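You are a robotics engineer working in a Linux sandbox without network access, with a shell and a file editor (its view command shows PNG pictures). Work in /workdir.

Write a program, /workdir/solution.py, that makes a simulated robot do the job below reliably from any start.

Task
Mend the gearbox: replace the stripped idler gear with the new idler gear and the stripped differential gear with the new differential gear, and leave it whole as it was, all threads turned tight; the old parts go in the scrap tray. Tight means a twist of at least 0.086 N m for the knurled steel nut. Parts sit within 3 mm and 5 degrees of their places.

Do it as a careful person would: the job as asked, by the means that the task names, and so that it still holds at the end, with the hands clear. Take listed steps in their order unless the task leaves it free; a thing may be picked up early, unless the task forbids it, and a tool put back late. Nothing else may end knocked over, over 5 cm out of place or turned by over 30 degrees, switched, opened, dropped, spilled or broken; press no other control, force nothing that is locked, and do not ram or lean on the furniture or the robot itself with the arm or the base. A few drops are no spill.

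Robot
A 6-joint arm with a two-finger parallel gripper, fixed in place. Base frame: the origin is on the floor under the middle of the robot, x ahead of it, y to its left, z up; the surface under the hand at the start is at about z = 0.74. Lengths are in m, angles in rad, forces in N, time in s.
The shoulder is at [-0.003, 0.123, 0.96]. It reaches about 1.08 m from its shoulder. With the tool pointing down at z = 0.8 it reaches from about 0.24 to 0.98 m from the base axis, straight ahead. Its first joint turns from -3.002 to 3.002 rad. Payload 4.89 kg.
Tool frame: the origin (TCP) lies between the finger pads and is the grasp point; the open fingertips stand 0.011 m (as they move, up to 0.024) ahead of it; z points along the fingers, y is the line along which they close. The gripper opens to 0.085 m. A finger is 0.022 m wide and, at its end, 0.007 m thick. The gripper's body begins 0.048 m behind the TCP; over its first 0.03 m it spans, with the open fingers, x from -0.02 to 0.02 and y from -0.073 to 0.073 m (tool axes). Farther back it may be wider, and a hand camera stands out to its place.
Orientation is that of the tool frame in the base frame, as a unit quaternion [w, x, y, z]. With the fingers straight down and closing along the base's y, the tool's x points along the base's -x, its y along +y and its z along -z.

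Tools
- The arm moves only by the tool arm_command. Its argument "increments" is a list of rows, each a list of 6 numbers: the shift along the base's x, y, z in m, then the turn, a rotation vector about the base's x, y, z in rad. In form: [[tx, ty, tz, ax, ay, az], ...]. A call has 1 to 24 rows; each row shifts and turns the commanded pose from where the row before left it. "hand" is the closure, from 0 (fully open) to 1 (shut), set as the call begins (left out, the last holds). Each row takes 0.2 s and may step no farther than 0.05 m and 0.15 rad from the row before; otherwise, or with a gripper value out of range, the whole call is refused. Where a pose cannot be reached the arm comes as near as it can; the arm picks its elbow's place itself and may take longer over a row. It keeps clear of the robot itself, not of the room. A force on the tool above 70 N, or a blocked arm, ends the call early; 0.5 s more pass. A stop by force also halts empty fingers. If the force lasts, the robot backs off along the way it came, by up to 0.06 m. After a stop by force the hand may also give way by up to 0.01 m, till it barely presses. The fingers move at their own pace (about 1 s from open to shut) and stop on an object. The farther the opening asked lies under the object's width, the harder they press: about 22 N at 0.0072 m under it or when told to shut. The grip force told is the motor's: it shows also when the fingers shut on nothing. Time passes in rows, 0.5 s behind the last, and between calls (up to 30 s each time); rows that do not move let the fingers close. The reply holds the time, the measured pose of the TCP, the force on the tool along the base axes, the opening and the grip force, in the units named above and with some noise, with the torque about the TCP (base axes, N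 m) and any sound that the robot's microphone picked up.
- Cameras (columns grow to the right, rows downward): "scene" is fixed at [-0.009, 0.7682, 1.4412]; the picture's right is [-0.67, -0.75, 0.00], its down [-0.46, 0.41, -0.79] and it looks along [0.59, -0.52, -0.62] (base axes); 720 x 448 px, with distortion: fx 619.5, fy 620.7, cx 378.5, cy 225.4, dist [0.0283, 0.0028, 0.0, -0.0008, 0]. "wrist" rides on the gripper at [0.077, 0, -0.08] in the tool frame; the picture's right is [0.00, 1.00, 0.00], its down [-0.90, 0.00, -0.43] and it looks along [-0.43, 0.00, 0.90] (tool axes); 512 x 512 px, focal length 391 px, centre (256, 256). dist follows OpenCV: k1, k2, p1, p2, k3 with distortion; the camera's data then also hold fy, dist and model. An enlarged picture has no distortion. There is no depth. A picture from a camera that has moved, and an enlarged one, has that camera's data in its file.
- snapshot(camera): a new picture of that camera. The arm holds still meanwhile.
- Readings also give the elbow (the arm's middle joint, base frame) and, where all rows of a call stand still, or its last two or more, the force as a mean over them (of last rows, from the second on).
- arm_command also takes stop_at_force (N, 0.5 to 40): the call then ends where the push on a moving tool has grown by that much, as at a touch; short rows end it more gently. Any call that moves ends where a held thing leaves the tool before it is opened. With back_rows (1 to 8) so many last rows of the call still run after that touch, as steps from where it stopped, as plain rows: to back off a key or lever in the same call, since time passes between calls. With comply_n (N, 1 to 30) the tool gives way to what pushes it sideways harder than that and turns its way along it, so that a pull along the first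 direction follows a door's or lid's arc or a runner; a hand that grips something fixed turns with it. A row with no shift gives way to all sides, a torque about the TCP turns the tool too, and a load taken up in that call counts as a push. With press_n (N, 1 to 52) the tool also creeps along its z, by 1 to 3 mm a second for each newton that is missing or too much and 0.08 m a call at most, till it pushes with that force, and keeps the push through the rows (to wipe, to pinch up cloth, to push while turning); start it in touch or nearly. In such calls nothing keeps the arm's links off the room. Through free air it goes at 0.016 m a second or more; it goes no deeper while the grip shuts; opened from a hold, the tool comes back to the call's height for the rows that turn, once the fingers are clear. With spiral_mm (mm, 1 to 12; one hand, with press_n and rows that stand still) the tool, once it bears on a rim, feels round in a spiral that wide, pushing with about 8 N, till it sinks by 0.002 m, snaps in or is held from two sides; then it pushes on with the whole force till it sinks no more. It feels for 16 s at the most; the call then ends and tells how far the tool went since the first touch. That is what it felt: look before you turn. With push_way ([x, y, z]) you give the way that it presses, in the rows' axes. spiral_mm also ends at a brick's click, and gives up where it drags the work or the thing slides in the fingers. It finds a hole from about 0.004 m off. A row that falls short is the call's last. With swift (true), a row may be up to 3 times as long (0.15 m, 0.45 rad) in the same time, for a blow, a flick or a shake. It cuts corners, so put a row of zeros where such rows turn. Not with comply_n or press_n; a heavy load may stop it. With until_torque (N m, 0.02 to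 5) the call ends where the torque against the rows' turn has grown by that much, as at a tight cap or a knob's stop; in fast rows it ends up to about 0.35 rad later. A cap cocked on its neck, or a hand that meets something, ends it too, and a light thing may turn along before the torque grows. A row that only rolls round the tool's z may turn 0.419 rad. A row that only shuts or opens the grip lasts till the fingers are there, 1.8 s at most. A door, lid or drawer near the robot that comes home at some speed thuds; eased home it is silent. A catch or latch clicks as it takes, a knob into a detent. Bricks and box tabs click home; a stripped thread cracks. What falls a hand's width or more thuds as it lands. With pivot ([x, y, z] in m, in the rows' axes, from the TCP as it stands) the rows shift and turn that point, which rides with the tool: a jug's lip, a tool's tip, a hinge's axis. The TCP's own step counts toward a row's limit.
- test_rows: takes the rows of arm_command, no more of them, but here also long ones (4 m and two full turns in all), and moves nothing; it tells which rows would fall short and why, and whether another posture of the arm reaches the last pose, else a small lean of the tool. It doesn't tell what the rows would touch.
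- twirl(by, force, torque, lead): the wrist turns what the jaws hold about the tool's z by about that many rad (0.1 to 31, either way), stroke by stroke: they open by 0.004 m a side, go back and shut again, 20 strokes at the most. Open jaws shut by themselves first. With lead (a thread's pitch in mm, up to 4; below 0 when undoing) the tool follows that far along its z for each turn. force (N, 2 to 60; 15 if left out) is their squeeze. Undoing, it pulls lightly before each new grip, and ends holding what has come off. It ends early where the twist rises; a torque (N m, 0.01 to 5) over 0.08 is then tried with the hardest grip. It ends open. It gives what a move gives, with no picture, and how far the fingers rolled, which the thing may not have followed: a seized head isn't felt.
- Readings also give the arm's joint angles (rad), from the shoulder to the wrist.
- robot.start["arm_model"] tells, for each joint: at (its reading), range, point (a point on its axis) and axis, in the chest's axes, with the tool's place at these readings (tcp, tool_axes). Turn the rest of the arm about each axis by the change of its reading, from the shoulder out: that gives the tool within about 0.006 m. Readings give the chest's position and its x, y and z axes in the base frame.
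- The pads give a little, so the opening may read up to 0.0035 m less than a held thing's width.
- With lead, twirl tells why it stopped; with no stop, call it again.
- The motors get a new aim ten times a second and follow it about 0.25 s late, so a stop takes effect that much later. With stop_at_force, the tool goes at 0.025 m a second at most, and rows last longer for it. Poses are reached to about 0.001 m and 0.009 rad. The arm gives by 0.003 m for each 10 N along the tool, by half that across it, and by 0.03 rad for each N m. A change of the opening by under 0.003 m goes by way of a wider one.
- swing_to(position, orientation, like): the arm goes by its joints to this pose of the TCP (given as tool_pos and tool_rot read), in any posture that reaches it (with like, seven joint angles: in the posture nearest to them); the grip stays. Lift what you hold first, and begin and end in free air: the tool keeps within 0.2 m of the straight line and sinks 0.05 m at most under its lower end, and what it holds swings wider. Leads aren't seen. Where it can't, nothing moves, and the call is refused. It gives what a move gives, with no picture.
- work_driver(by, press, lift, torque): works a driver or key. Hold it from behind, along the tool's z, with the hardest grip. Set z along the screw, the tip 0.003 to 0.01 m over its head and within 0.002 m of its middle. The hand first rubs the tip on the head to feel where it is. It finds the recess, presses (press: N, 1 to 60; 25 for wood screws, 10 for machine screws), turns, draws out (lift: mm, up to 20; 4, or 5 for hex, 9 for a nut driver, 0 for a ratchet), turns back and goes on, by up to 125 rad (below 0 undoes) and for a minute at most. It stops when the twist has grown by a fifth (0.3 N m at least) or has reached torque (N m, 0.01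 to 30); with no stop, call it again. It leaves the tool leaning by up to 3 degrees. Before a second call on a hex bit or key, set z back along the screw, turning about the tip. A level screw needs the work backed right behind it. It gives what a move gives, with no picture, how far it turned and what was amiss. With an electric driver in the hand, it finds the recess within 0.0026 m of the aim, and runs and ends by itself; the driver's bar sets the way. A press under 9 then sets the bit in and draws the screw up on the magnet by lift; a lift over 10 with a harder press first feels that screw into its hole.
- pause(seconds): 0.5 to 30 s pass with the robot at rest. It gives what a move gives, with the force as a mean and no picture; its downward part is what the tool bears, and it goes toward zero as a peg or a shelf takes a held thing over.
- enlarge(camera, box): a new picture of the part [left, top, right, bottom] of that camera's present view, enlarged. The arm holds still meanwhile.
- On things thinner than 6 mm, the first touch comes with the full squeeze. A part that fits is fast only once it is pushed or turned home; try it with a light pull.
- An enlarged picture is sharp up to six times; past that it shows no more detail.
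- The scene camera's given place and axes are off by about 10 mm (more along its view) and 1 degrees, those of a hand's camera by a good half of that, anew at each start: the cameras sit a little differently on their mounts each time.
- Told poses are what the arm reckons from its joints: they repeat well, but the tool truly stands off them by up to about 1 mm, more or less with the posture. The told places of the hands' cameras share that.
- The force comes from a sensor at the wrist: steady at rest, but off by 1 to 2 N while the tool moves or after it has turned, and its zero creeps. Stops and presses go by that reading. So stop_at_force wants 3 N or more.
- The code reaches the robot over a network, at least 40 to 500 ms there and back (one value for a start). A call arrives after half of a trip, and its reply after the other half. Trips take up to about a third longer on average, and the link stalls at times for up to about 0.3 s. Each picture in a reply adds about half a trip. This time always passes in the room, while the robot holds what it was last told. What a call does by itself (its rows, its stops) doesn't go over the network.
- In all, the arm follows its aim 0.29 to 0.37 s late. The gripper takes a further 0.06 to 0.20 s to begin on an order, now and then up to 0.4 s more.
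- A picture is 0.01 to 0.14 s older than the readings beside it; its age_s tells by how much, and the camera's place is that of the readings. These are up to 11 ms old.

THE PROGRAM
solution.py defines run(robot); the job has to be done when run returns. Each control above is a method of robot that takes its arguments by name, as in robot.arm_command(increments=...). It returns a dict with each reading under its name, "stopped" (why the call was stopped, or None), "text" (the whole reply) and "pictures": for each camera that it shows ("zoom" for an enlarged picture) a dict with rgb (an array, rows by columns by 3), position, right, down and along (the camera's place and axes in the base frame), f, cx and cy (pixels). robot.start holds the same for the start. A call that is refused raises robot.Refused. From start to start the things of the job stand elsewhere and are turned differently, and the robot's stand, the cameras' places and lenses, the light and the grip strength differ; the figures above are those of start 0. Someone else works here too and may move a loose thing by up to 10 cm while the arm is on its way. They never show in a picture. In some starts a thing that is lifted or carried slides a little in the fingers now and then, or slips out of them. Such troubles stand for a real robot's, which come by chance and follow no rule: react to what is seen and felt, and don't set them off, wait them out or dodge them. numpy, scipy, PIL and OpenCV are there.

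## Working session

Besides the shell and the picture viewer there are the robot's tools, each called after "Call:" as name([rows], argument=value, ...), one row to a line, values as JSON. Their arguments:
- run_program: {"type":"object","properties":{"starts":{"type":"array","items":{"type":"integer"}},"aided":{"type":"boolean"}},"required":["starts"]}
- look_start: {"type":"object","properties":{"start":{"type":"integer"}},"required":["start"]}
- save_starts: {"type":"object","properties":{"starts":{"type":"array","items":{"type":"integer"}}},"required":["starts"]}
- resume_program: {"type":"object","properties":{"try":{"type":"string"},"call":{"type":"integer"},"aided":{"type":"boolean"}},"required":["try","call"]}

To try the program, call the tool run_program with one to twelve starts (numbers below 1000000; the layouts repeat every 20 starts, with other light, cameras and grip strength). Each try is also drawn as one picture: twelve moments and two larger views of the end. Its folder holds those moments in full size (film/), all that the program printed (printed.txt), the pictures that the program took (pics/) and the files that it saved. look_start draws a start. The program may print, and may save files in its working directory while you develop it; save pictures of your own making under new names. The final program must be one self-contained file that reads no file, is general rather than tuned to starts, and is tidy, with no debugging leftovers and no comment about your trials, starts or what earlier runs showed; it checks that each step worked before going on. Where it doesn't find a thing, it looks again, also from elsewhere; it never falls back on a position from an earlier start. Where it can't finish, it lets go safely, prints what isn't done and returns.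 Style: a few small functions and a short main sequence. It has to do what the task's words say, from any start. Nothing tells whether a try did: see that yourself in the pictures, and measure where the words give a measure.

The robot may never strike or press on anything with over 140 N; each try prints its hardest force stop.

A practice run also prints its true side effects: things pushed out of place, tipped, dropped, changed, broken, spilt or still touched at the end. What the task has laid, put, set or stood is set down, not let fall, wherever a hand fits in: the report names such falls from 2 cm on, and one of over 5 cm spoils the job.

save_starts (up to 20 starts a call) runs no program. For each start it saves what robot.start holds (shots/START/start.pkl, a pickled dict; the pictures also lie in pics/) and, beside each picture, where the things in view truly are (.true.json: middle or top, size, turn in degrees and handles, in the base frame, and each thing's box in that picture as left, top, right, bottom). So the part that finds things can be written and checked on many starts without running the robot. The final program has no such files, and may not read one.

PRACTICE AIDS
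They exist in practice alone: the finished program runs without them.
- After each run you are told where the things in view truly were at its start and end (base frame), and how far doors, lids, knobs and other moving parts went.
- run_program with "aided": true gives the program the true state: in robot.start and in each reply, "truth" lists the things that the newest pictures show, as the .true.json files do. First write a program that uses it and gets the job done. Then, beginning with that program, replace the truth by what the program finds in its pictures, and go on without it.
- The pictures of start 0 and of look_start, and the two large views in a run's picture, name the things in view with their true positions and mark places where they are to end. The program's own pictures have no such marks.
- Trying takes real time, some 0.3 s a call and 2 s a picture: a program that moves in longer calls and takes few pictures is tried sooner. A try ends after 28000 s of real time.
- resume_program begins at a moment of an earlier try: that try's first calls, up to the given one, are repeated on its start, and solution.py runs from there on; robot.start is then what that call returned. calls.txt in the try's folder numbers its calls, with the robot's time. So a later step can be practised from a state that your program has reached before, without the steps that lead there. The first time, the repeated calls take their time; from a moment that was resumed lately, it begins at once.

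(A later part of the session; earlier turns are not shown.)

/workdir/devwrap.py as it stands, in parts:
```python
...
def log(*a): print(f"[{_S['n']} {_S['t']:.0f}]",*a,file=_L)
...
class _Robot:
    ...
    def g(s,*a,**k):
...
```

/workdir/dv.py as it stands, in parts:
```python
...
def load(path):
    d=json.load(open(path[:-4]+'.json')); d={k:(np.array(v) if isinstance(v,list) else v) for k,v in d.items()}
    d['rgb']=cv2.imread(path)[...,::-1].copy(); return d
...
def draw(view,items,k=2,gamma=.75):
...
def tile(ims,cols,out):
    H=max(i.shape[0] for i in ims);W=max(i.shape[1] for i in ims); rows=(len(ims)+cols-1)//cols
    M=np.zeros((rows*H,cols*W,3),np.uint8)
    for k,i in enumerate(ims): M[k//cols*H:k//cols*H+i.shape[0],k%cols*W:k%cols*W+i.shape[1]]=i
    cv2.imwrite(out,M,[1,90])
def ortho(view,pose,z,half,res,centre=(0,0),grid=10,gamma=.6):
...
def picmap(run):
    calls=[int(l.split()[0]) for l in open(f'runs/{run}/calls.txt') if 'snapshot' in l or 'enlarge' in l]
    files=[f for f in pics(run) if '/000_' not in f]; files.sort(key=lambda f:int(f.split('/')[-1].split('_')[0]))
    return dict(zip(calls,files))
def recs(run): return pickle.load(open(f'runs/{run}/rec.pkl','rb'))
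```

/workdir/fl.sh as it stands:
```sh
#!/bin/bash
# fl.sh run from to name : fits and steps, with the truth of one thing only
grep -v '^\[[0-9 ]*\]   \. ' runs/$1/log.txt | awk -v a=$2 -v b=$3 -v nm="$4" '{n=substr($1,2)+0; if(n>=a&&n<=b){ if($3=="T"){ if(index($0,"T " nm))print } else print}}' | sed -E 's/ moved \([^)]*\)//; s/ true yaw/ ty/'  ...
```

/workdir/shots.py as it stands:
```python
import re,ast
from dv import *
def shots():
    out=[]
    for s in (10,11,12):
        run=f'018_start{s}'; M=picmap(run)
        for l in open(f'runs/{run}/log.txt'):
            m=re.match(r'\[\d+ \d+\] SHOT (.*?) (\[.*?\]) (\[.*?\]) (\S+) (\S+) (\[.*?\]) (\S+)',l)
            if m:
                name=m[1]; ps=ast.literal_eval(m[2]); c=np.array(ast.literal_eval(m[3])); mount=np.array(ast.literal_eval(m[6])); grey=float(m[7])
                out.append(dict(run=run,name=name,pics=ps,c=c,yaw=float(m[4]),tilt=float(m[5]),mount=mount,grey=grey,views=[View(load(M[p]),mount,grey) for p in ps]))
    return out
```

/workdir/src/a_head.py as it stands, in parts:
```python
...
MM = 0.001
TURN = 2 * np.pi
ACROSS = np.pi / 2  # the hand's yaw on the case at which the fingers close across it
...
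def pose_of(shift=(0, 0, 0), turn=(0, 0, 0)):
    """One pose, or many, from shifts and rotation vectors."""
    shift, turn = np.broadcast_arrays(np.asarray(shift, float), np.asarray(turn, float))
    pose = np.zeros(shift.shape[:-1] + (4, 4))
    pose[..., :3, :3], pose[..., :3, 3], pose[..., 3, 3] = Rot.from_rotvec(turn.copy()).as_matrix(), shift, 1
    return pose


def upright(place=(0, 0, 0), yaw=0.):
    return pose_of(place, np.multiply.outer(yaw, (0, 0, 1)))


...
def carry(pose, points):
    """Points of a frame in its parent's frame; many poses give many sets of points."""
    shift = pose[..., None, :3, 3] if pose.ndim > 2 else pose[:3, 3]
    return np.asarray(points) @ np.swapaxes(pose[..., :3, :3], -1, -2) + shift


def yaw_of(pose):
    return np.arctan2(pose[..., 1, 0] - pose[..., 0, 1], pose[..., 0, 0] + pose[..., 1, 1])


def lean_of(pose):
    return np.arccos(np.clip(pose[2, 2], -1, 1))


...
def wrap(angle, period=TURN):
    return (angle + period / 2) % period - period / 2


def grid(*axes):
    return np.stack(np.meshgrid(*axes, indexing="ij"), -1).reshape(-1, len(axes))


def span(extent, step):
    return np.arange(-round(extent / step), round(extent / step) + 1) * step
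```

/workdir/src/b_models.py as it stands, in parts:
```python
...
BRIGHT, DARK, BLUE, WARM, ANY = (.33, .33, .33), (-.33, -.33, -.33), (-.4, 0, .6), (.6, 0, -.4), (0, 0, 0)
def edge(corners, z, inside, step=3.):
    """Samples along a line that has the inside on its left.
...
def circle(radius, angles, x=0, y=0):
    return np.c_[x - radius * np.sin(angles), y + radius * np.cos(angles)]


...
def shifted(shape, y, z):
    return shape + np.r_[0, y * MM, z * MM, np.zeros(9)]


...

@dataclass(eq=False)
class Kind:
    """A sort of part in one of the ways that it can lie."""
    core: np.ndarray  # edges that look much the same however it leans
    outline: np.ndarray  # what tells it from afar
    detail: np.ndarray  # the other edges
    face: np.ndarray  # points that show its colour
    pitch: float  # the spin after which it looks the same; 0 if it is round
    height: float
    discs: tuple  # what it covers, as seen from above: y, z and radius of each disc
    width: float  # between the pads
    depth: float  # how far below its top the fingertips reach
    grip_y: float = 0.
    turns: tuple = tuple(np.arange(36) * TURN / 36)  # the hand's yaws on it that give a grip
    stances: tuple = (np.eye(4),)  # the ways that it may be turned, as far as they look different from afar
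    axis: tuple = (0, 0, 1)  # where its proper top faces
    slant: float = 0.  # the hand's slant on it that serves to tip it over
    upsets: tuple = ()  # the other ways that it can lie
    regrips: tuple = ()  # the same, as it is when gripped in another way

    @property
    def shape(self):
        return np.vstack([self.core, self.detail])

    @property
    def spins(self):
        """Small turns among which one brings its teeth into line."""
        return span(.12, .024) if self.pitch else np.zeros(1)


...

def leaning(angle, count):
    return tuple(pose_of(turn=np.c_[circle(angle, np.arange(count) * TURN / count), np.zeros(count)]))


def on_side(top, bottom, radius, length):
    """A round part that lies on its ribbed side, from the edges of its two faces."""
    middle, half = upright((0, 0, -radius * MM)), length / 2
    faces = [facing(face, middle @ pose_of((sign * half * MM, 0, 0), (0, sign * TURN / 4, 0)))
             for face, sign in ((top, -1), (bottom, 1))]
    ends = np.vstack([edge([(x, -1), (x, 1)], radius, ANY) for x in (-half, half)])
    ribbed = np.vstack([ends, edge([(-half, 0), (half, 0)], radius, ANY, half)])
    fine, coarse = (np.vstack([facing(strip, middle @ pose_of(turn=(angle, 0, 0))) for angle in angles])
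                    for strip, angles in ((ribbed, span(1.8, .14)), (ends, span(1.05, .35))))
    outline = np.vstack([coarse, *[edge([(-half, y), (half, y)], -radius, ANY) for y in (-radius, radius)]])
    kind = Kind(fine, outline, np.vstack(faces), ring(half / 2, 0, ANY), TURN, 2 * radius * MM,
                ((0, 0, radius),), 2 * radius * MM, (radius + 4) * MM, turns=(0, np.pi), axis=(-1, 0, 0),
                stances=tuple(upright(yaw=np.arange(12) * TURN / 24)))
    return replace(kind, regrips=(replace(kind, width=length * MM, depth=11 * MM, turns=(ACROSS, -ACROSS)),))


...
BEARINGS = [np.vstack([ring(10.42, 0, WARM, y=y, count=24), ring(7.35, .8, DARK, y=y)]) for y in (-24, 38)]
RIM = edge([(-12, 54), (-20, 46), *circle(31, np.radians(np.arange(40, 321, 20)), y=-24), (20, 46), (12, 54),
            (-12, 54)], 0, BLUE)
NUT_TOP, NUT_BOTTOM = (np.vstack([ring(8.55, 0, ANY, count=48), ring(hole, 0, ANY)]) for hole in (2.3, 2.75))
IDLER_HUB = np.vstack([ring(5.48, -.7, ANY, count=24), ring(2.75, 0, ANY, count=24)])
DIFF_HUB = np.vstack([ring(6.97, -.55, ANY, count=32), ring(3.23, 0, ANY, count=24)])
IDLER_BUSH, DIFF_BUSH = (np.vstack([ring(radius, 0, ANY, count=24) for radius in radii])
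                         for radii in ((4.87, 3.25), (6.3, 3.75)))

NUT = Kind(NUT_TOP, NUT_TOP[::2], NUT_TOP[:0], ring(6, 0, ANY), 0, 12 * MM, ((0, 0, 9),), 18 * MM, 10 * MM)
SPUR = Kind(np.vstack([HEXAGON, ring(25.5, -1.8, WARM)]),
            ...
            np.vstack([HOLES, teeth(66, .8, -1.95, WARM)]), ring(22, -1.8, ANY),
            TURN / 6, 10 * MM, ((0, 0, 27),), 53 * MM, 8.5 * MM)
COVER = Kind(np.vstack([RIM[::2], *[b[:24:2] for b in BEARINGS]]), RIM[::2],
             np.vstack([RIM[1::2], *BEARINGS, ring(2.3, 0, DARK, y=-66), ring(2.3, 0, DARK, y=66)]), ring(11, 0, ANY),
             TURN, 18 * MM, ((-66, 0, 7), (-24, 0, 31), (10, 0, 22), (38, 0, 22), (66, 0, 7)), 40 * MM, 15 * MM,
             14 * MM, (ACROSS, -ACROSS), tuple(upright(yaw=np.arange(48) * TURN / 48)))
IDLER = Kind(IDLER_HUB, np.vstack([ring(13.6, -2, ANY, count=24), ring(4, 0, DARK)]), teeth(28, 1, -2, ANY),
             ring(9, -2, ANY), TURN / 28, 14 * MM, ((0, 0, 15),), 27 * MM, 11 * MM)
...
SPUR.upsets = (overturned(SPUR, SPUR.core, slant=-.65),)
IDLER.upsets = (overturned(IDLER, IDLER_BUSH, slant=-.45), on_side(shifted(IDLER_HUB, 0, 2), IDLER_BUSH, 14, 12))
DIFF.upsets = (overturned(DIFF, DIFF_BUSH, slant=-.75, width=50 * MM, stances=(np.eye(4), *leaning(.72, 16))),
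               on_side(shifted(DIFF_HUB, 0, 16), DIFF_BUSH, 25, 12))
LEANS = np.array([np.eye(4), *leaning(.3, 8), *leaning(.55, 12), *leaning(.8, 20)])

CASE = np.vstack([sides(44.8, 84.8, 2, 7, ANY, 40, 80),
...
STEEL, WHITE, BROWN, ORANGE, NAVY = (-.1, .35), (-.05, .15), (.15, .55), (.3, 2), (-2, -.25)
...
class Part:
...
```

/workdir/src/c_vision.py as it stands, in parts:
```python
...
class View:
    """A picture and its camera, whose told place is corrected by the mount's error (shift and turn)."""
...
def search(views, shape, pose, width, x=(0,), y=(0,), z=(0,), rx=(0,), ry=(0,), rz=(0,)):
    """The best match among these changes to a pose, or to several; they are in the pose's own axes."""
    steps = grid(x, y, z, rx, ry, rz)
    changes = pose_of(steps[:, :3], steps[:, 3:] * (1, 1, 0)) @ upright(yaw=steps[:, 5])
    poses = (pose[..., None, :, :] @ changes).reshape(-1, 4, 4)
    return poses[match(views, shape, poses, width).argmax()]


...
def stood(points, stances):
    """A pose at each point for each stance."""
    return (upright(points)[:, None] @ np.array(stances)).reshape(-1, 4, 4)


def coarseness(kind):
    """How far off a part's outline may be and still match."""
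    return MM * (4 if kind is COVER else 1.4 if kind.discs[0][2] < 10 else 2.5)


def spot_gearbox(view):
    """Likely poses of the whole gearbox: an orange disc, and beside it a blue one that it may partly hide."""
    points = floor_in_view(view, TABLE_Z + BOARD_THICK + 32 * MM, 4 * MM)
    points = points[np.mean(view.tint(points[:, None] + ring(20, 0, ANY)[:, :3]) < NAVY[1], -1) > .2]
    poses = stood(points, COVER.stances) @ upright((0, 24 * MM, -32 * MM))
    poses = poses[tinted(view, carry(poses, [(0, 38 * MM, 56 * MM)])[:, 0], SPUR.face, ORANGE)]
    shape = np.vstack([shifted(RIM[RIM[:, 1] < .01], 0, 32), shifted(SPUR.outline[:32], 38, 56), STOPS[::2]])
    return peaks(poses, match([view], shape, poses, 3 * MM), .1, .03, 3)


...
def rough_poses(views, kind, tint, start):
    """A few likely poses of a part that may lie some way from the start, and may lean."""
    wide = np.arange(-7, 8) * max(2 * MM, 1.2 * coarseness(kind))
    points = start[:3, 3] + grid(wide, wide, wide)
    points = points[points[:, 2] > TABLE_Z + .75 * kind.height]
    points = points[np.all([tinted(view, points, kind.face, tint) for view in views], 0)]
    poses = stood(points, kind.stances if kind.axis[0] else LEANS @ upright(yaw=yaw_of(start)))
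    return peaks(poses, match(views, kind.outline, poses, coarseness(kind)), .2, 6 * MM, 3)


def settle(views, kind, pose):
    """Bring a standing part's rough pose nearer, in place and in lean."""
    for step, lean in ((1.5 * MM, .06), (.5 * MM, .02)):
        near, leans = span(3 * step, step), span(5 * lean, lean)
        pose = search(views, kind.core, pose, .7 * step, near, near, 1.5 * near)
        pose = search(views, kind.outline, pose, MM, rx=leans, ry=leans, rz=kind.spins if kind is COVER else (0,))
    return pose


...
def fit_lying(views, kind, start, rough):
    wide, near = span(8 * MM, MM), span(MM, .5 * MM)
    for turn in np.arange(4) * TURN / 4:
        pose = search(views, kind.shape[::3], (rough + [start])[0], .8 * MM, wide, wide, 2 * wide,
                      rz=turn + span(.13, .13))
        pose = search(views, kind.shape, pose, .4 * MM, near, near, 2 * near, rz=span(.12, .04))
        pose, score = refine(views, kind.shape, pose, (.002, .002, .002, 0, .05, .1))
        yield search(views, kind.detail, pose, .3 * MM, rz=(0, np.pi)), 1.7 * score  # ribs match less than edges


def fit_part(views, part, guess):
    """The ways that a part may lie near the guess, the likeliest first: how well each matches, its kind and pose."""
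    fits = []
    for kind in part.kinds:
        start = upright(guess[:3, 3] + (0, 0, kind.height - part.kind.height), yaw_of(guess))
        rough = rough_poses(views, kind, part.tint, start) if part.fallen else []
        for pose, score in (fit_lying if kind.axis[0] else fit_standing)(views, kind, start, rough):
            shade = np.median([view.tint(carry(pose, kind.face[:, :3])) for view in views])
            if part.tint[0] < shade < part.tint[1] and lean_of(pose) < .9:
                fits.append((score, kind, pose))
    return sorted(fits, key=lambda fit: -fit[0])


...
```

View /workdir/v/a.jpg

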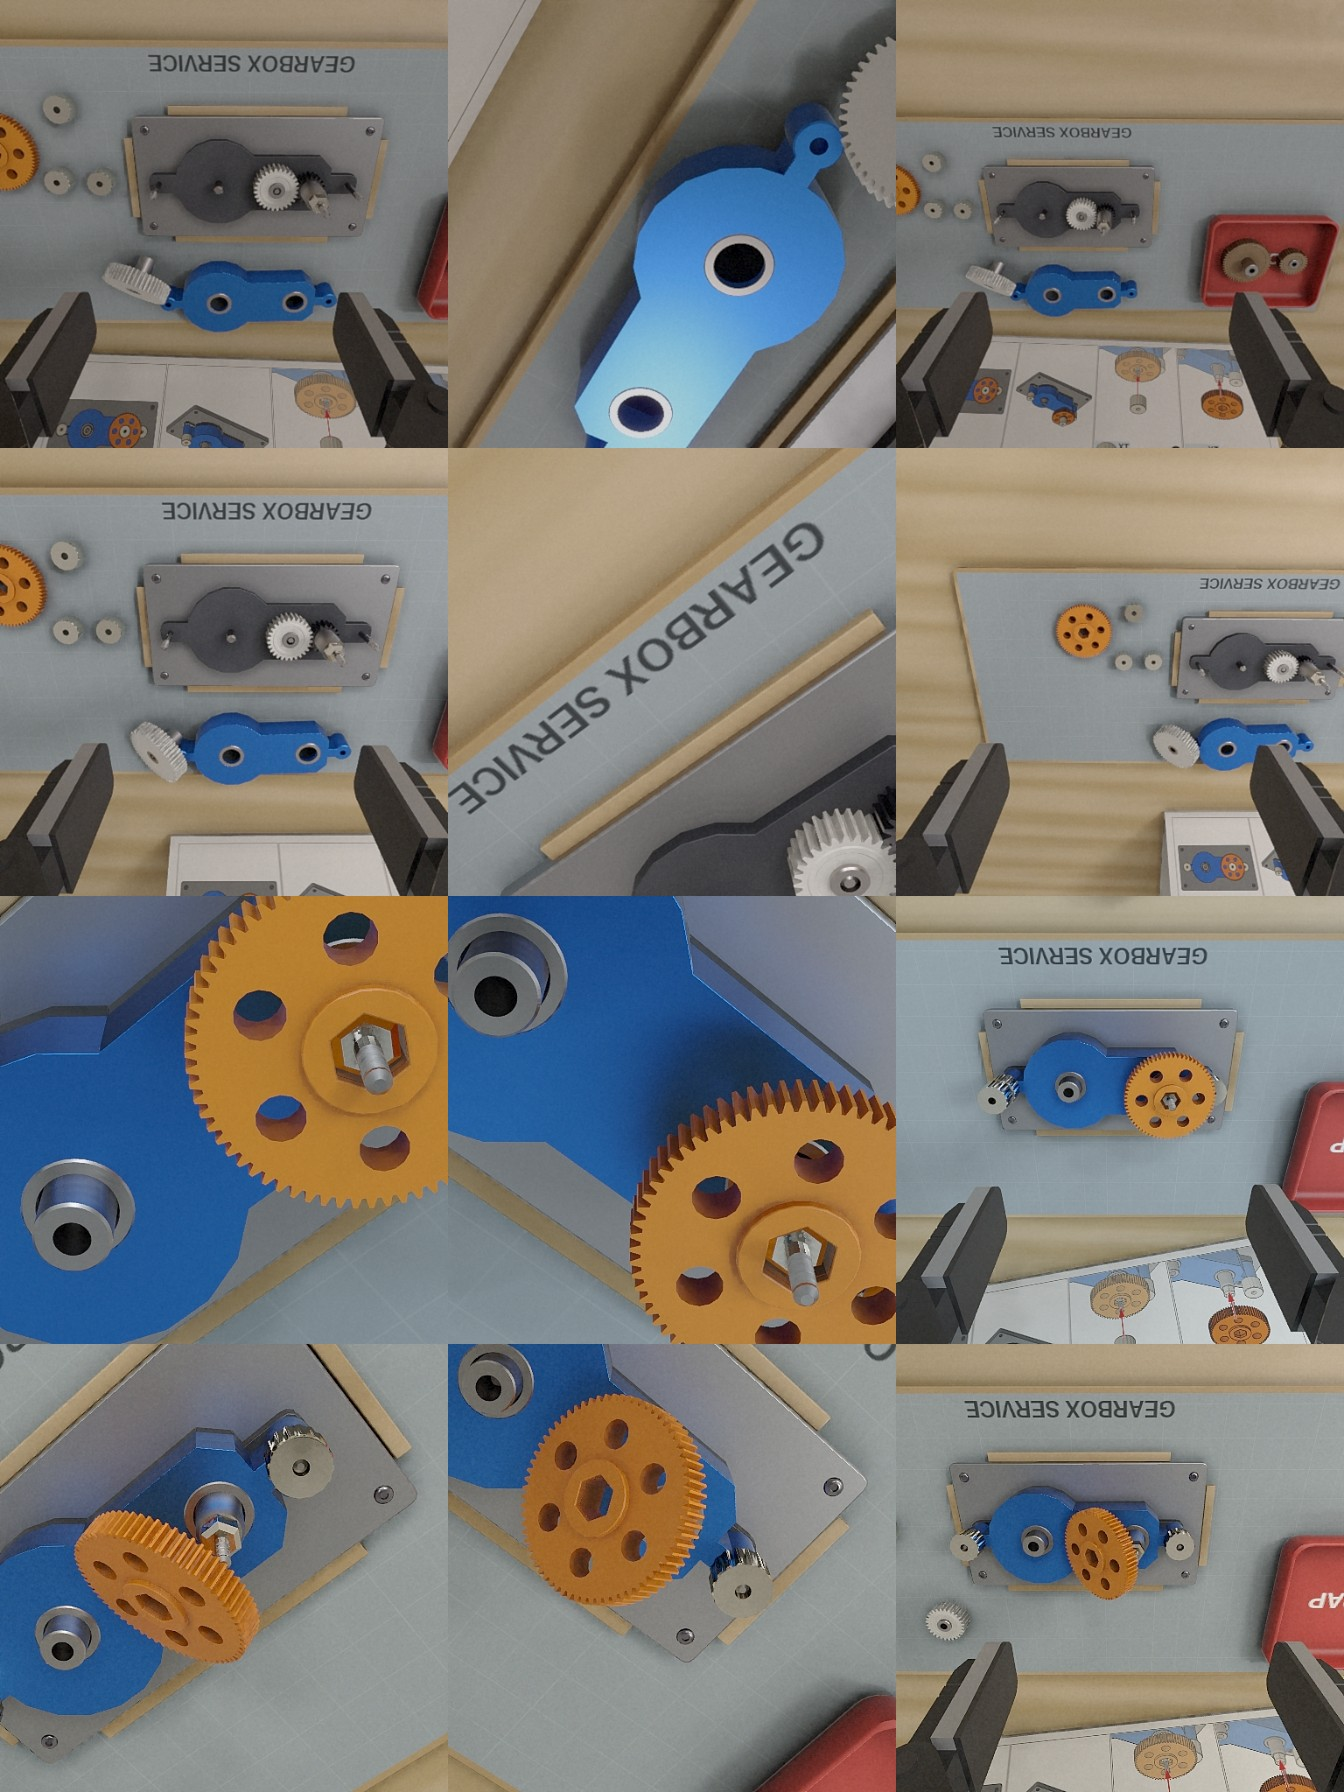

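```bash
cd /workdir && cat > t43.py <<'E'
import glob,re,collections,numpy as np
R=collections.defaultdict(lambda:([],[],[]))
for d in sorted(glob.glob('runs/02[1-3]_start*')):
    try: L=open(d+'/log.txt').read().split('\n')
    except: continue
    for l in L:
        m=re.search(r'FIT (\S+) (.*?) \[[\d, ]*\] (-?[\d.]+) \(.*? l([\d.]+)\).*err \[(.*?)\] true yaw \S+ tilt (\d+)',l)
        if not m or m.group(1)=='held': continue
        k,s,lean,err,tilt=m.group(1),float(m.group(3)),float(m.group(4)),np.linalg.norm(eval(m.group(5))),int(m.group(6))
        want=90 if 'upsets[1]' in k else 180-lean if 'upsets[0]' in k else lean
        ok=err<2.5 and abs(want-tilt)<12
        R[k][0 if ok else 1 if err<15 else 2].append(s)
for k in sorted(R):
    a,b,c=[sorted(x) for x in R[k]]
    print(k,'| right',len(a),a[:6],'| near but wrong',len(b),b[-5:],'| elsewhere',len(c),c[-5:])
E
python t43.py; cat t25.py; cat mkset.py | head -40
```

```text
COVER | right 33 [0.57, 0.58, 0.58, 0.59, 0.59, 0.6] | near but wrong 74 [0.38, 0.38, 0.41, 0.41, 0.42] | elsewhere 116 [0.16, 0.16, 0.16, 0.26, 0.27]
DIFF | right 42 [0.48, 0.65, 0.66, 0.67, 0.67, 0.68] | near but wrong 4 [0.1, 0.14, 0.26, 0.3] | elsewhere 27 [0.16, 0.18, 0.18, 0.24, 0.27]
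DIFF.upsets[0] | right 2 [0.58, 0.76] | near but wrong 12 [0.26, 0.26, 0.27, 0.27, 0.28] | elsewhere 27 [0.13, 0.16, 0.17, 0.19, 0.24]
DIFF.upsets[1] | right 0 [] | near but wrong 3 [0.08, 0.14, 0.19] | elsewhere 39 [0.28, 0.29, 0.29, 0.33, 0.34]
IDLER | right 41 [0.57, 0.57, 0.59, 0.6, 0.62, 0.63] | near but wrong 1 [0.06] | elsewhere 9 [0.16, 0.17, 0.17, 0.22, 0.23]
IDLER.upsets[0] | right 0 [] | near but wrong 12 [0.37, 0.39, 0.41, 0.41, 0.43] | elsewhere 6 [0.1, 0.11, 0.13, 0.14, 0.15]
IDLER.upsets[1] | right 0 [] | near but wrong 6 [0.15, 0.18, 0.19, 0.21, 0.46] | elsewhere 12 [0.23, 0.25, 0.25, 0.26, 0.33]
NUT | right 61 [0.46, 0.46, 0.46, 0.47, 0.47, 0.47] | near but wrong 7 [0.21, 0.21, 0.21, 0.44, 0.45] | elsewhere 45 [0.28, 0.31, 0.31, 0.36, 0.42]
NUT.upsets[0] | right 2 [0.57, 0.57] | near but wrong 15 [0.5, 0.51, 0.54, 0.54, 0.55] | elsewhere 45 [0.29, 0.3, 0.31, 0.33, 0.35]
NUT.upsets[1] | right 7 [0.46, 0.49, 0.59, 0.6, 0.61, 0.63] | near but wrong 10 [0.16, 0.16, 0.16, 0.16, 0.17] | elsewhere 48 [0.32, 0.32, 0.32, 0.33, 0.33]
SPUR | right 78 [0.18, 0.26, 0.29, 0.3, 0.31, 0.31] | near but wrong 5 [0.03, 0.12, 0.12, 0.13, 0.14] | elsewhere 6 [-0.06, -0.06, -0.04, -0.03, -0.02]
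SPUR.upsets[0] | right 0 [] | near but wrong 48 [0.42, 0.46, 0.48, 0.49, 0.49] | elsewhere 7 [-0.07, -0.06, -0.05, -0.04, 0.03]
other | right 0 [] | near but wrong 1 [0.62] | elsewhere 0 []
from dv import *
import time
from multiprocessing import Pool
S=pickle.load(open('v/set.pkl','rb'))
def one(i):
    s=S[i]; rng=np.random.default_rng(i); n=s['name']; v=[View(load(f),s['mount'],s['grey']) for f in s['files']]
    K,tint=(NUT,STEEL) if 'nut' in n else (SPUR,ORANGE) if 'spur' in n else (COVER,NAVY) if n=='cover' else (IDLER,WHITE) if 'idler' in n else (DIFF,WHITE)
    if 'stripped' in n: tint=BROWN
    top=s['c']+(s['off'] if s['off'] is not None else (*rng.uniform(-.006,.006,2),.749+K.height-s['c'][2]))
    foot=upright(top-(0,0,K.height),rng.uniform(0,6)); out=[]
    if K is COVER: foot=upright(foot[:3,3],yaw_of([r for r in recs(s['run']) if r[2]==s['pics']][0][4]))
    part=Part(n,K,tint,np.eye(4),0,fallen=True); t=time.time(); fits=fit_part(v,part,raised(foot,K.height)); out=[f'{max([f[0] for f in fits if f[1] is k]+[0]):.2f}' for k in part.kinds]
    sc,k,pose=(fits+[(0,K,foot)])[0]; ax=pose[:3,:3]@k.axis
    err=(carry(pose,(0,0,-k.height/2))-s['c'])*1e3; tilt=np.degrees(np.arccos(ax[2])); ok=norm(err)<4 and abs(tilt-s['tilt'])<9
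    txt=f"{i:2} {s['run'][2:]:10} {n[:12]:12} {s['tilt']:4.0f} {' '.join(out)} {time.time()-t:4.1f}s err {err.round().astype(int)} tilt {tilt:.0f} {'' if ok and sc>.4 else 'LOW' if ok else 'MISS' if sc<.4 else 'WRONG <<<<'}"
    return txt,[cv2.resize(draw(w,[(k.shape,pose,(0,255,0))],k=1),(320,320),interpolation=cv2.INTER_AREA) for w in v],ok and sc>.4
I=[int(a) for a in sys.argv[1:]] or range(len(S))
with Pool(2) as p: R=p.map(one,I,1)
for t,_,ok in R:
    if not ok or len(I)<20: print(t)
print(sum(r[2] for r in R),'of',len(R))
bad=[i for t,ims,ok in R if not ok for i in ims]
if bad: tile(bad,6,'v/a.jpg')
from shots import *
NAME=lambda n:{'spur gear':'spur gear','cover':'gearbox cover'}.get(n,'knurled steel nut' if 'nut' in n else n.replace('new ',''))
J=[]
for s in shots():
    J.append(dict(run=s['run'],name=s['name'],files=[picmap(s['run'])[p] for p in s['pics']],pics=s['pics'],mount=s['mount'],grey=s['grey'],c=s['c'],tilt=s['tilt'],off=None))
for d in sorted(glob.glob('runs/019_*')):
    run=d[5:]; M=picmap(run); seen=set()
    for r in recs(run):
        if r[0]=='fit_held' or len(r[2])!=2 or r[2][0] not in M or r[2][1] not in M: continue
        T=[t for t in r[7] if t['name']==NAME(r[1]) and 'centre' in t]
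        if not T: continue
        t=min(T,key=lambda t:norm(r[4][:2,3]-t['centre'][:2])); c=np.array(t['centre']); key=(r[1],tuple(c.round(3)))
        if t['tilt']>5 and norm(r[4][:2,3]-c[:2])<.02 and key not in seen:
            seen.add(key); J.append(dict(run=run,name=r[1],files=[M[p] for p in r[2]],pics=r[2],mount=r[3],grey=r[8],c=c,tilt=t['tilt'],off=r[4][:3,3]-c))
pickle.dump(J,open('v/set.pkl','wb'))
for j in J: print(j['run'],j['name'],j['pics'],j['tilt'],(j['c'][2]*1e3-749).round(),None if j['off'] is None else (j['off']*1e3).round())
```

```bash
cd /workdir && cat > t44.py <<'E'
from dv import *
run='023_start3'; M=picmap(run); r=[r for r in recs(run) if r[2]==[319,322]][0]
ims=[]
for p in r[2]:
    v=View(load(M[p]),r[3],r[8]); ims.append(ortho(v,r[5],0,(40,80),.125))
ims.append(ortho(v,r[5],-15,(40,80),.125))
tile(ims,1,'v/a.jpg')
E
python t44.py; grep -h "T gearbox cover" runs/023_start5/log.txt | head -5; ./fl.sh 023_start18 389 583 "spur" | grep -v "FIT NUT\|FIT SPUR.ups\|> \|CASE" | head -30
```

```text
[1 0]    T gearbox cover [0.681, -0.301, 0.772] yaw -135.0 tilt 0
[80 168]    T gearbox cover [0.681, -0.3, 0.772] yaw -135.0 tilt 0
[253 536]    T gearbox cover [0.752, -0.372, 0.758] yaw -135.0 tilt 0
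[281 580]    T gearbox cover [0.751, -0.358, 0.758] yaw -117.0 tilt 180
[334 668]    T gearbox cover [0.682, -0.301, 0.827] yaw -134.0 tilt 180
[391 822] DROP spur gear (-0.6 38.1 99.7 y90.4 l0.3)
[393 825] TROUBLE the hand was stopped: let go on purpose
[398 832]    T spur gear [0.407, -0.646, 0.802] yaw 178.0 tilt 21
[401 836]  FIT none spur gear [398, 401] 1.1s
[410 848]  FIT SPUR spur gear [407, 410] 0.38 (406.2 -647.3 807.4 y27.5 l20.3) err [0.0, 0.2, 0.7] ty 178.0 tilt 21 6.7s
[416 861]  FIT SPUR spur gear [413, 416] 0.37 (406.0 -647.4 806.8 y27.5 l20.0) err [-0.1, 0.0, 0.1] ty 178.0 tilt 21 4.3s
[422 872]  FIT SPUR spur gear [419, 422] 0.35 (406.2 -647.3 806.9 y27.6 l19.5) err [0.0, 0.1, 0.2] ty 178.0 tilt 21 6.7s
[428 888]  FIT SPUR spur gear [425, 428] 0.12 (407.6 -645.4 809.4 y-21.4 l2.4) err [0.8, 0.6, 2.4] ty 178.0 tilt 21 5.7s
[435 907]  FIT SPUR spur gear [432, 435] 0.39 (405.9 -647.2 806.7 y27.6 l20.0) err [-0.2, 0.2, -0.0] ty 178.0 tilt 21 5.6s
[444 924]  FIT SPUR spur gear [441, 444] 0.36 (406.1 -647.5 807.1 y27.5 l19.7) err [-0.1, -0.0, 0.4] ty 178.0 tilt 21 5.6s
[450 936]  FIT SPUR spur gear [447, 450] 0.39 (406.2 -647.5 807.0 y27.6 l19.6) err [0.0, 0.0, 0.3] ty 178.0 tilt 21 3.4s
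[456 946]  FIT SPUR spur gear [453, 456] 0.18 (405.7 -648.0 805.8 y-31.2 l22.1) err [-0.2, -0.4, -0.8] ty 178.0 tilt 21 6.2s
[462 958]  FIT SPUR spur gear [459, 462] -0.02 (407.0 -670.7 774.1 y-27.6 l19.5) err [1.3, -23.7, -32.7] ty 178.0 tilt 21 3.5s
[468 970]  FIT SPUR spur gear [465, 468] 0.14 (407.1 -646.2 809.7 y-27.5 l19.7) err [1.2, 1.0, 3.0] ty 178.0 tilt 21 5.7s
[475 990]  FIT SPUR spur gear [472, 475] 0.32 (406.1 -647.2 806.5 y27.8 l20.2) err [0.0, 0.2, -0.2] ty 178.0 tilt 21 5.6s
[484 1006]  FIT SPUR spur gear [481, 484] 0.39 (406.1 -647.3 807.0 y27.5 l20.1) err [-0.0, 0.2, 0.3] ty 178.0 tilt 21 5.4s
[490 1018]  FIT SPUR spur gear [487, 490] 0.32 (406.0 -647.0 807.7 y27.8 l19.7) err [-0.1, 0.5, 1.0] ty 178.0 tilt 21 3.4s
[496 1028]  FIT SPUR spur gear [493, 496] 0.40 (406.0 -647.5 806.8 y27.5 l19.9) err [-0.2, -0.0, 0.1] ty 178.0 tilt 21 4.5s
[502 1039]  FIT SPUR spur gear [499, 502] -0.03 (423.6 -672.1 766.9 y18.1 l12.2) err [17.5, -26.6, -40.0] ty 178.0 tilt 21 1.7s
[508 1049]  FIT SPUR spur gear [505, 508] 0.13 (407.5 -645.8 810.1 y-27.5 l14.3) err [1.3, 1.0, 3.2] ty 178.0 tilt 21 5.3s
[515 1068]  FIT SPUR spur gear [512, 515] 0.29 (405.9 -647.1 806.9 y27.9 l20.1) err [-0.2, 0.3, 0.2] ty 178.0 tilt 21 5.4s
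[524 1085]  FIT none spur gear [521, 524] 1.4s
[530 1093]  FIT SPUR spur gear [527, 530] 0.12 (407.7 -646.0 810.0 y28.7 l19.2) err [1.2, 1.6, 3.2] ty 178.0 tilt 21 3.2s
[536 1103]  FIT SPUR spur gear [533, 536] 0.36 (406.1 -647.5 806.9 y27.5 l19.8) err [-0.1, -0.0, 0.2] ty 178.0 tilt 21 6.3s
[542 1116]  FIT SPUR spur gear [539, 542] 0.43 (406.0 -647.4 807.3 y27.5 l19.9) err [-0.1, 0.1, 0.6] ty 178.0 tilt 21 5.2s
[542 1116]  OFFSET spur gear (2.5 -1.8 2.4 y117.4 l19.9)
[563 1158]    T spur gear [0.19, -0.675, 0.754] yaw 122.0 tilt 0
[566 1163]  FIT SPUR spur gear [563, 566] 0.60 (190.3 -675.8 759.0 y-29.7 l0.4) err [0.3, -0.8, -0.0] ty 122.0 tilt 0 0.7s
[566 1163]  OFFSET spur gear (30.7 -217.5 -45.9 y60.2 l0.0)
[566 1163] STEP on cover's nut
```

View /workdir/v/a.jpg

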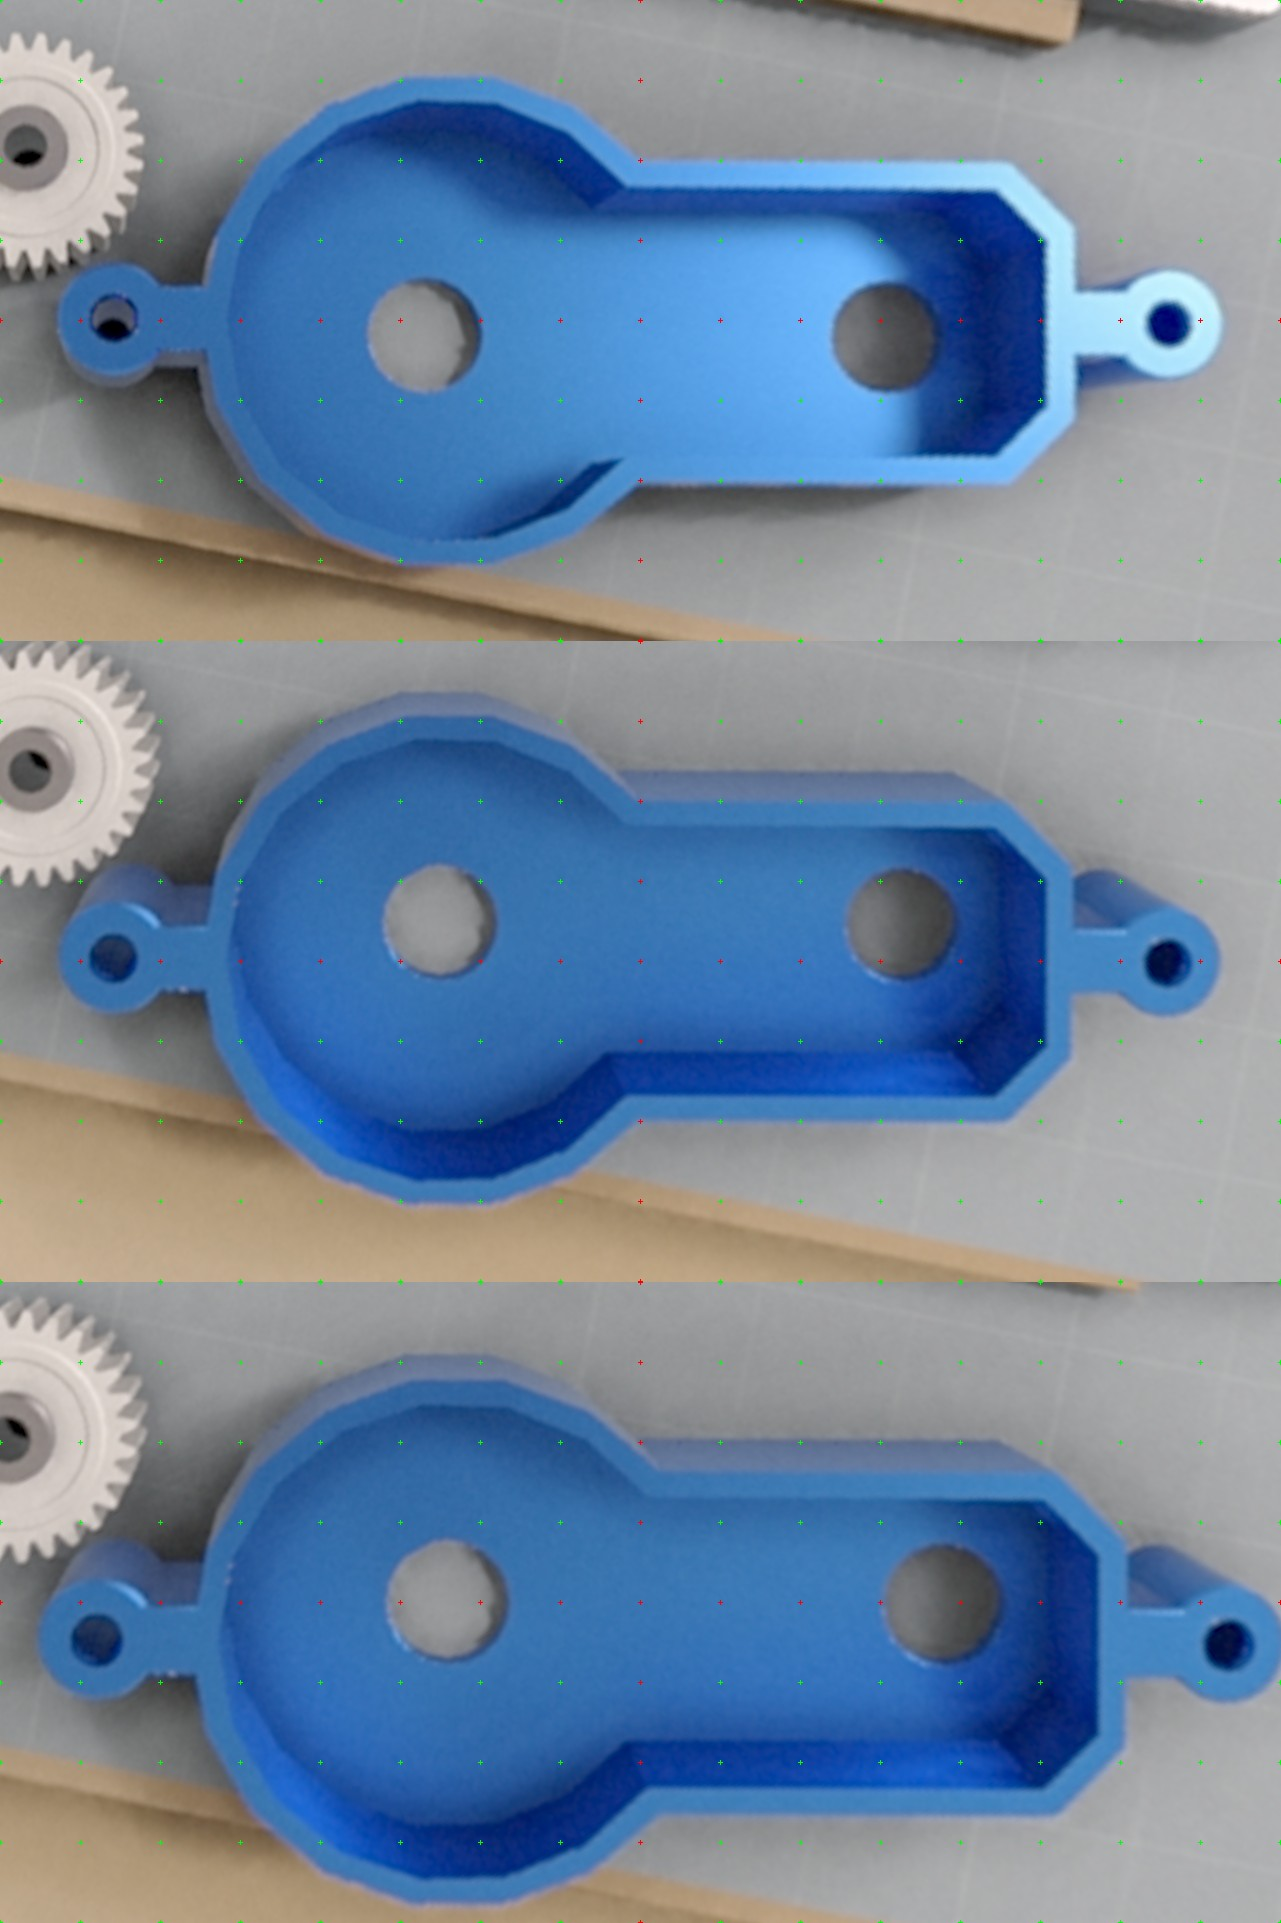

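```bash
cd /workdir && mkdir -p v/src023 && cp src/*.py v/src023/ && python - <<'E'
import re
def sub(f,a,b,n=1):
    s=open(f).read(); assert s.count(a)>=1,(f,a); assert n==0 or s.count(a)==n,(f,a,s.count(a)); open(f,'w').write(s.replace(a,b))
B='src/b_models.py'
sub(B,'''@dataclass(eq=False)
class Kind:''','''def outward(shape):
    return np.cross(shape[:, 3:6], (0, 0, 1))


def silhouette(rim, height):
    """The edges of a wall that stand against the background: its top where it faces away, else its foot."""
    return np.vstack([np.c_[rim[:, :9], -outward(rim)], np.c_[shifted(rim, 0, -height)[:, :9], outward(rim)]])


def leaning(angle, count):
    return tuple(pose_of(turn=np.c_[circle(angle, np.arange(count) * TURN / count), np.zeros(count)]))


@dataclass(eq=False)
class Kind:''')
sub(B,'''def leaning(angle, count):
    return tuple(pose_of(turn=np.c_[circle(angle, np.arange(count) * TURN / count), np.zeros(count)]))


def on_side''','def on_side')
sub(B,'''    axis: tuple = (0, 0, 1)  # where its proper top faces
''','''    leans: tuple = (np.eye(4), *leaning(.3, 8), *leaning(.55, 12), *leaning(.8, 20))  # how it may lie after a fall
    rough: float = 2.5 * MM  # how far off its outline may be and still match
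    gain: float = 1.  # makes up for edges that show poorly
    axis: tuple = (0, 0, 1)  # where its proper top faces
''')
sub(B,'''def on_side(top, bottom, radius, length):''','''def on_side(top, bottom, radius, length, **changes):''')
sub(B,'''                stances=tuple(upright(yaw=np.arange(12) * TURN / 24)))
''','''                stances=yawed(12, np.pi), leans=yawed(12, np.pi), gain=1.7, **changes)
''')
sub(B,'''@dataclass(eq=False)
class Kind:''','''def yawed(count, period):
    return tuple(upright(yaw=np.arange(count) * period / count))


@dataclass(eq=False)
class Kind:''')
sub(B,'''            (-12, 54)], 0, BLUE)
''','''            (-12, 54)], 0, BLUE)
LIP = np.c_[RIM[:, :3] - 3 * MM * outward(RIM), RIM[:, 3:6], np.tile((*DARK, 0, 0, 0), (len(RIM), 1))]
EARS = np.vstack([edge(circle(6.7, span(1.6, .4) + (y < 0) * np.pi, y=y), 0, BLUE) for y in (-66, 66)])
WALLS = silhouette(np.vstack([RIM[::2], EARS]), 18)
''')
sub(B,'''0, 12 * MM, ((0, 0, 9),), 18 * MM, 10 * MM)''','''0, 12 * MM, ((0, 0, 9),), 18 * MM, 10 * MM,
           rough=1.4 * MM)''')
sub(B,'''53 * MM, 8.5 * MM)''','''53 * MM, 8.5 * MM, gain=1.4)''')
sub(B,'''for b in BEARINGS]]), RIM[::2],''','''for b in BEARINGS]]), WALLS,''')
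sub(B,'''             14 * MM, (ACROSS, -ACROSS), tuple(upright(yaw=np.arange(48) * TURN / 48)))''','''             14 * MM, (ACROSS, -ACROSS), yawed(48, TURN), tuple(pose_of(turn=grid(span(.35, .35), span(1.5, .25), [0]))),
             rough=4 * MM)''')
sub(B,'''                      9, 12))
''','''                      9, 12, rough=NUT.rough))
''')
sub(B,'''IDLER.upsets = ''','''COVER.upsets = (replace(COVER, core=np.vstack([WALLS, LIP[::2]]), detail=LIP[1::2], turns=(-ACROSS,), gain=1.3,
                        axis=(0, 0, -1), slant=-.7),)
IDLER.upsets = ''')
sub(B,'''LEANS = np.array([np.eye(4), *leaning(.3, 8), *leaning(.55, 12), *leaning(.8, 20)])
''','')
C='src/c_vision.py'
s=open(C).read()
a=s.index('def coarseness'); b=s.index('def spot_gearbox'); s=s[:a]+s[b:]
s=s.replace('coarseness(kind)','kind.rough')
s=s.replace('''    poses = stood(points, kind.stances if kind.axis[0] else LEANS @ upright(yaw=yaw_of(start)))''','''    poses = stood(points, upright(yaw=yaw_of(start)) @ np.array(kind.leans))''')
s=s.replace('rz=kind.spins if kind is COVER else (0,))','rz=kind.spins if kind.pitch > 2 else (0,))')
s=s.replace('1.7 * score  # ribs match less than edges','score')
s=s.replace('''and lean_of(pose) < .9:
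                fits.append((score, kind, pose))''','''and lean_of(pose) < .1 + max(.8, *map(lean_of, kind.leans)):
                fits.append((kind.gain * score, kind, pose))''')
open(C,'w').write(s)
E
./build.sh; cat > mkcov.py <<'E'
from dv import *
J=[]
for d in sorted(glob.glob('runs/019_*')+glob.glob('runs/023_*')):
    run=d[5:]; M=picmap(run); cnt={}
    for r in recs(run):
        if r[0]=='fit_held' or r[1]!='cover' or r[2][0] not in M or r[2][1] not in M: continue
        T=[t for t in r[7] if t['name']=='gearbox cover' and 'centre' in t]
        if not T: continue
        t=T[0]; c=np.array(t['centre']); key=tuple(c.round(3))
        if any(j['run']==run and j['pics']==r[2] for j in J): continue
        cnt[key]=cnt.get(key,0)+1
        if cnt[key]<=(12 if 5<t['tilt']<170 else 3 if t['tilt']>5 else 1) and (t['tilt']>5 or len(cnt)<3):
            J.append(dict(run=run,files=[M[p] for p in r[2]],pics=r[2],mount=r[3],grey=r[8],c=c,tilt=t['tilt'],yaw=t['yaw'],guess=r[4]))
pickle.dump(J,open('v/cov.pkl','wb')); print(len(J))
E
python mkcov.py; cat > t45.py <<'E'
from dv import *
import time
from multiprocessing import Pool
S=pickle.load(open('v/cov.pkl','rb'))
def one(i):
    s=S[i]; v=[View(load(f),s['mount'],s['grey']) for f in s['files']]; g=s['guess']
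    part=Part('cover',COVER,NAVY,np.eye(4),0,fallen=True); t=time.time(); fits=fit_part(v,part,g); out=[f'{max([f[0] for f in fits if f[1] is k]+[0]):.2f}' for k in part.kinds]
    sc,k,pose=(fits+[(0,COVER,g)])[0]; ax=pose[:3,:3]@k.axis
    err=(carry(pose,(0,0,-k.height/2))-s['c'])*1e3; tilt=np.degrees(np.arccos(ax[2])); ok=norm(err)<4 and abs(tilt-s['tilt'])<9
    txt=f"{i:2} {s['run'][2:]:10} {s['tilt']:4.0f} guess {((g[:3,3]-s['c'])*1e3).round().astype(int)} {np.degrees(wrap(yaw_of(g)-np.radians(s['yaw']+90))):4.0f} | {' '.join(out)} {time.time()-t:4.1f}s err {err.round().astype(int)} tilt {tilt:.0f} {'' if ok and sc>.4 else 'LOW' if ok else 'MISS' if sc<.4 else 'WRONG <<<<'}"
    return txt,[cv2.resize(draw(w,[(k.shape,pose,(0,255,0))],k=1),(320,320),interpolation=cv2.INTER_AREA) for w in v],ok and sc>.4
I=[int(a) for a in sys.argv[1:]] or range(len(S))
with Pool(2) as p: R=p.map(one,I,1)
for t,_,ok in R: print(t)
print(sum(r[2] for r in R),'of',len(R))
bad=[i for t,ims,ok in R if not ok for i in ims]
if bad: tile(bad[:30],6,'v/a.jpg')
E
time python t45.py
```

```text
81
Still running in the background as job /tmp/bash_jobs.1000/2013385d7cad (pid 9206).
```

```bash
nproc; free -g | head -2; top -bn1 | head -12; cat /tmp/bash_jobs.1000/2013385d7cad/stderr
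```

```text
2
               total        used        free      shared  buff/cache   available
Mem:               3           0           3           0           0           3
top - 20:32:46 up 14:32,  0 users,  load average: 3.88, 3.49, 3.43
Tasks: 84 total, 3 running, 81 sleep, 0 d-sleep, 0 stopped, 0 zombie
%Cpu(s):100.0 us,  0.0 sy,  0.0 ni,  0.0 id,  0.0 wa,  0.0 hi,  0.0 si,  0.0 st 
MiB Mem :   3984.7 total,   3212.6 free,    587.5 used,    439.1 buff/cache     
MiB Swap:      0.0 total,      0.0 free,      0.0 used.   3397.3 avail Mem 

  PID USER      PR  NI    VIRT    RES    SHR S  %CPU  %MEM     TIME+ COMMAND
 9222 agent     20   0  622412 129792  22700 R 101.7   3.2   9:40.53 python3.13
 9221 agent     20   0  629228 136596  22700 R  96.9   3.3   9:39.78 python3.13
    1 root      10 -10   67236  14548  10132 S   0.0   0.4   4:21.84 process_a+
    2 root      20   0       0      0      0 S   0.0   0.0   0:00.01 kthreadd
    3 root      20   0       0      0      0 S   0.0   0.0   0:00.00 pool_work+
```

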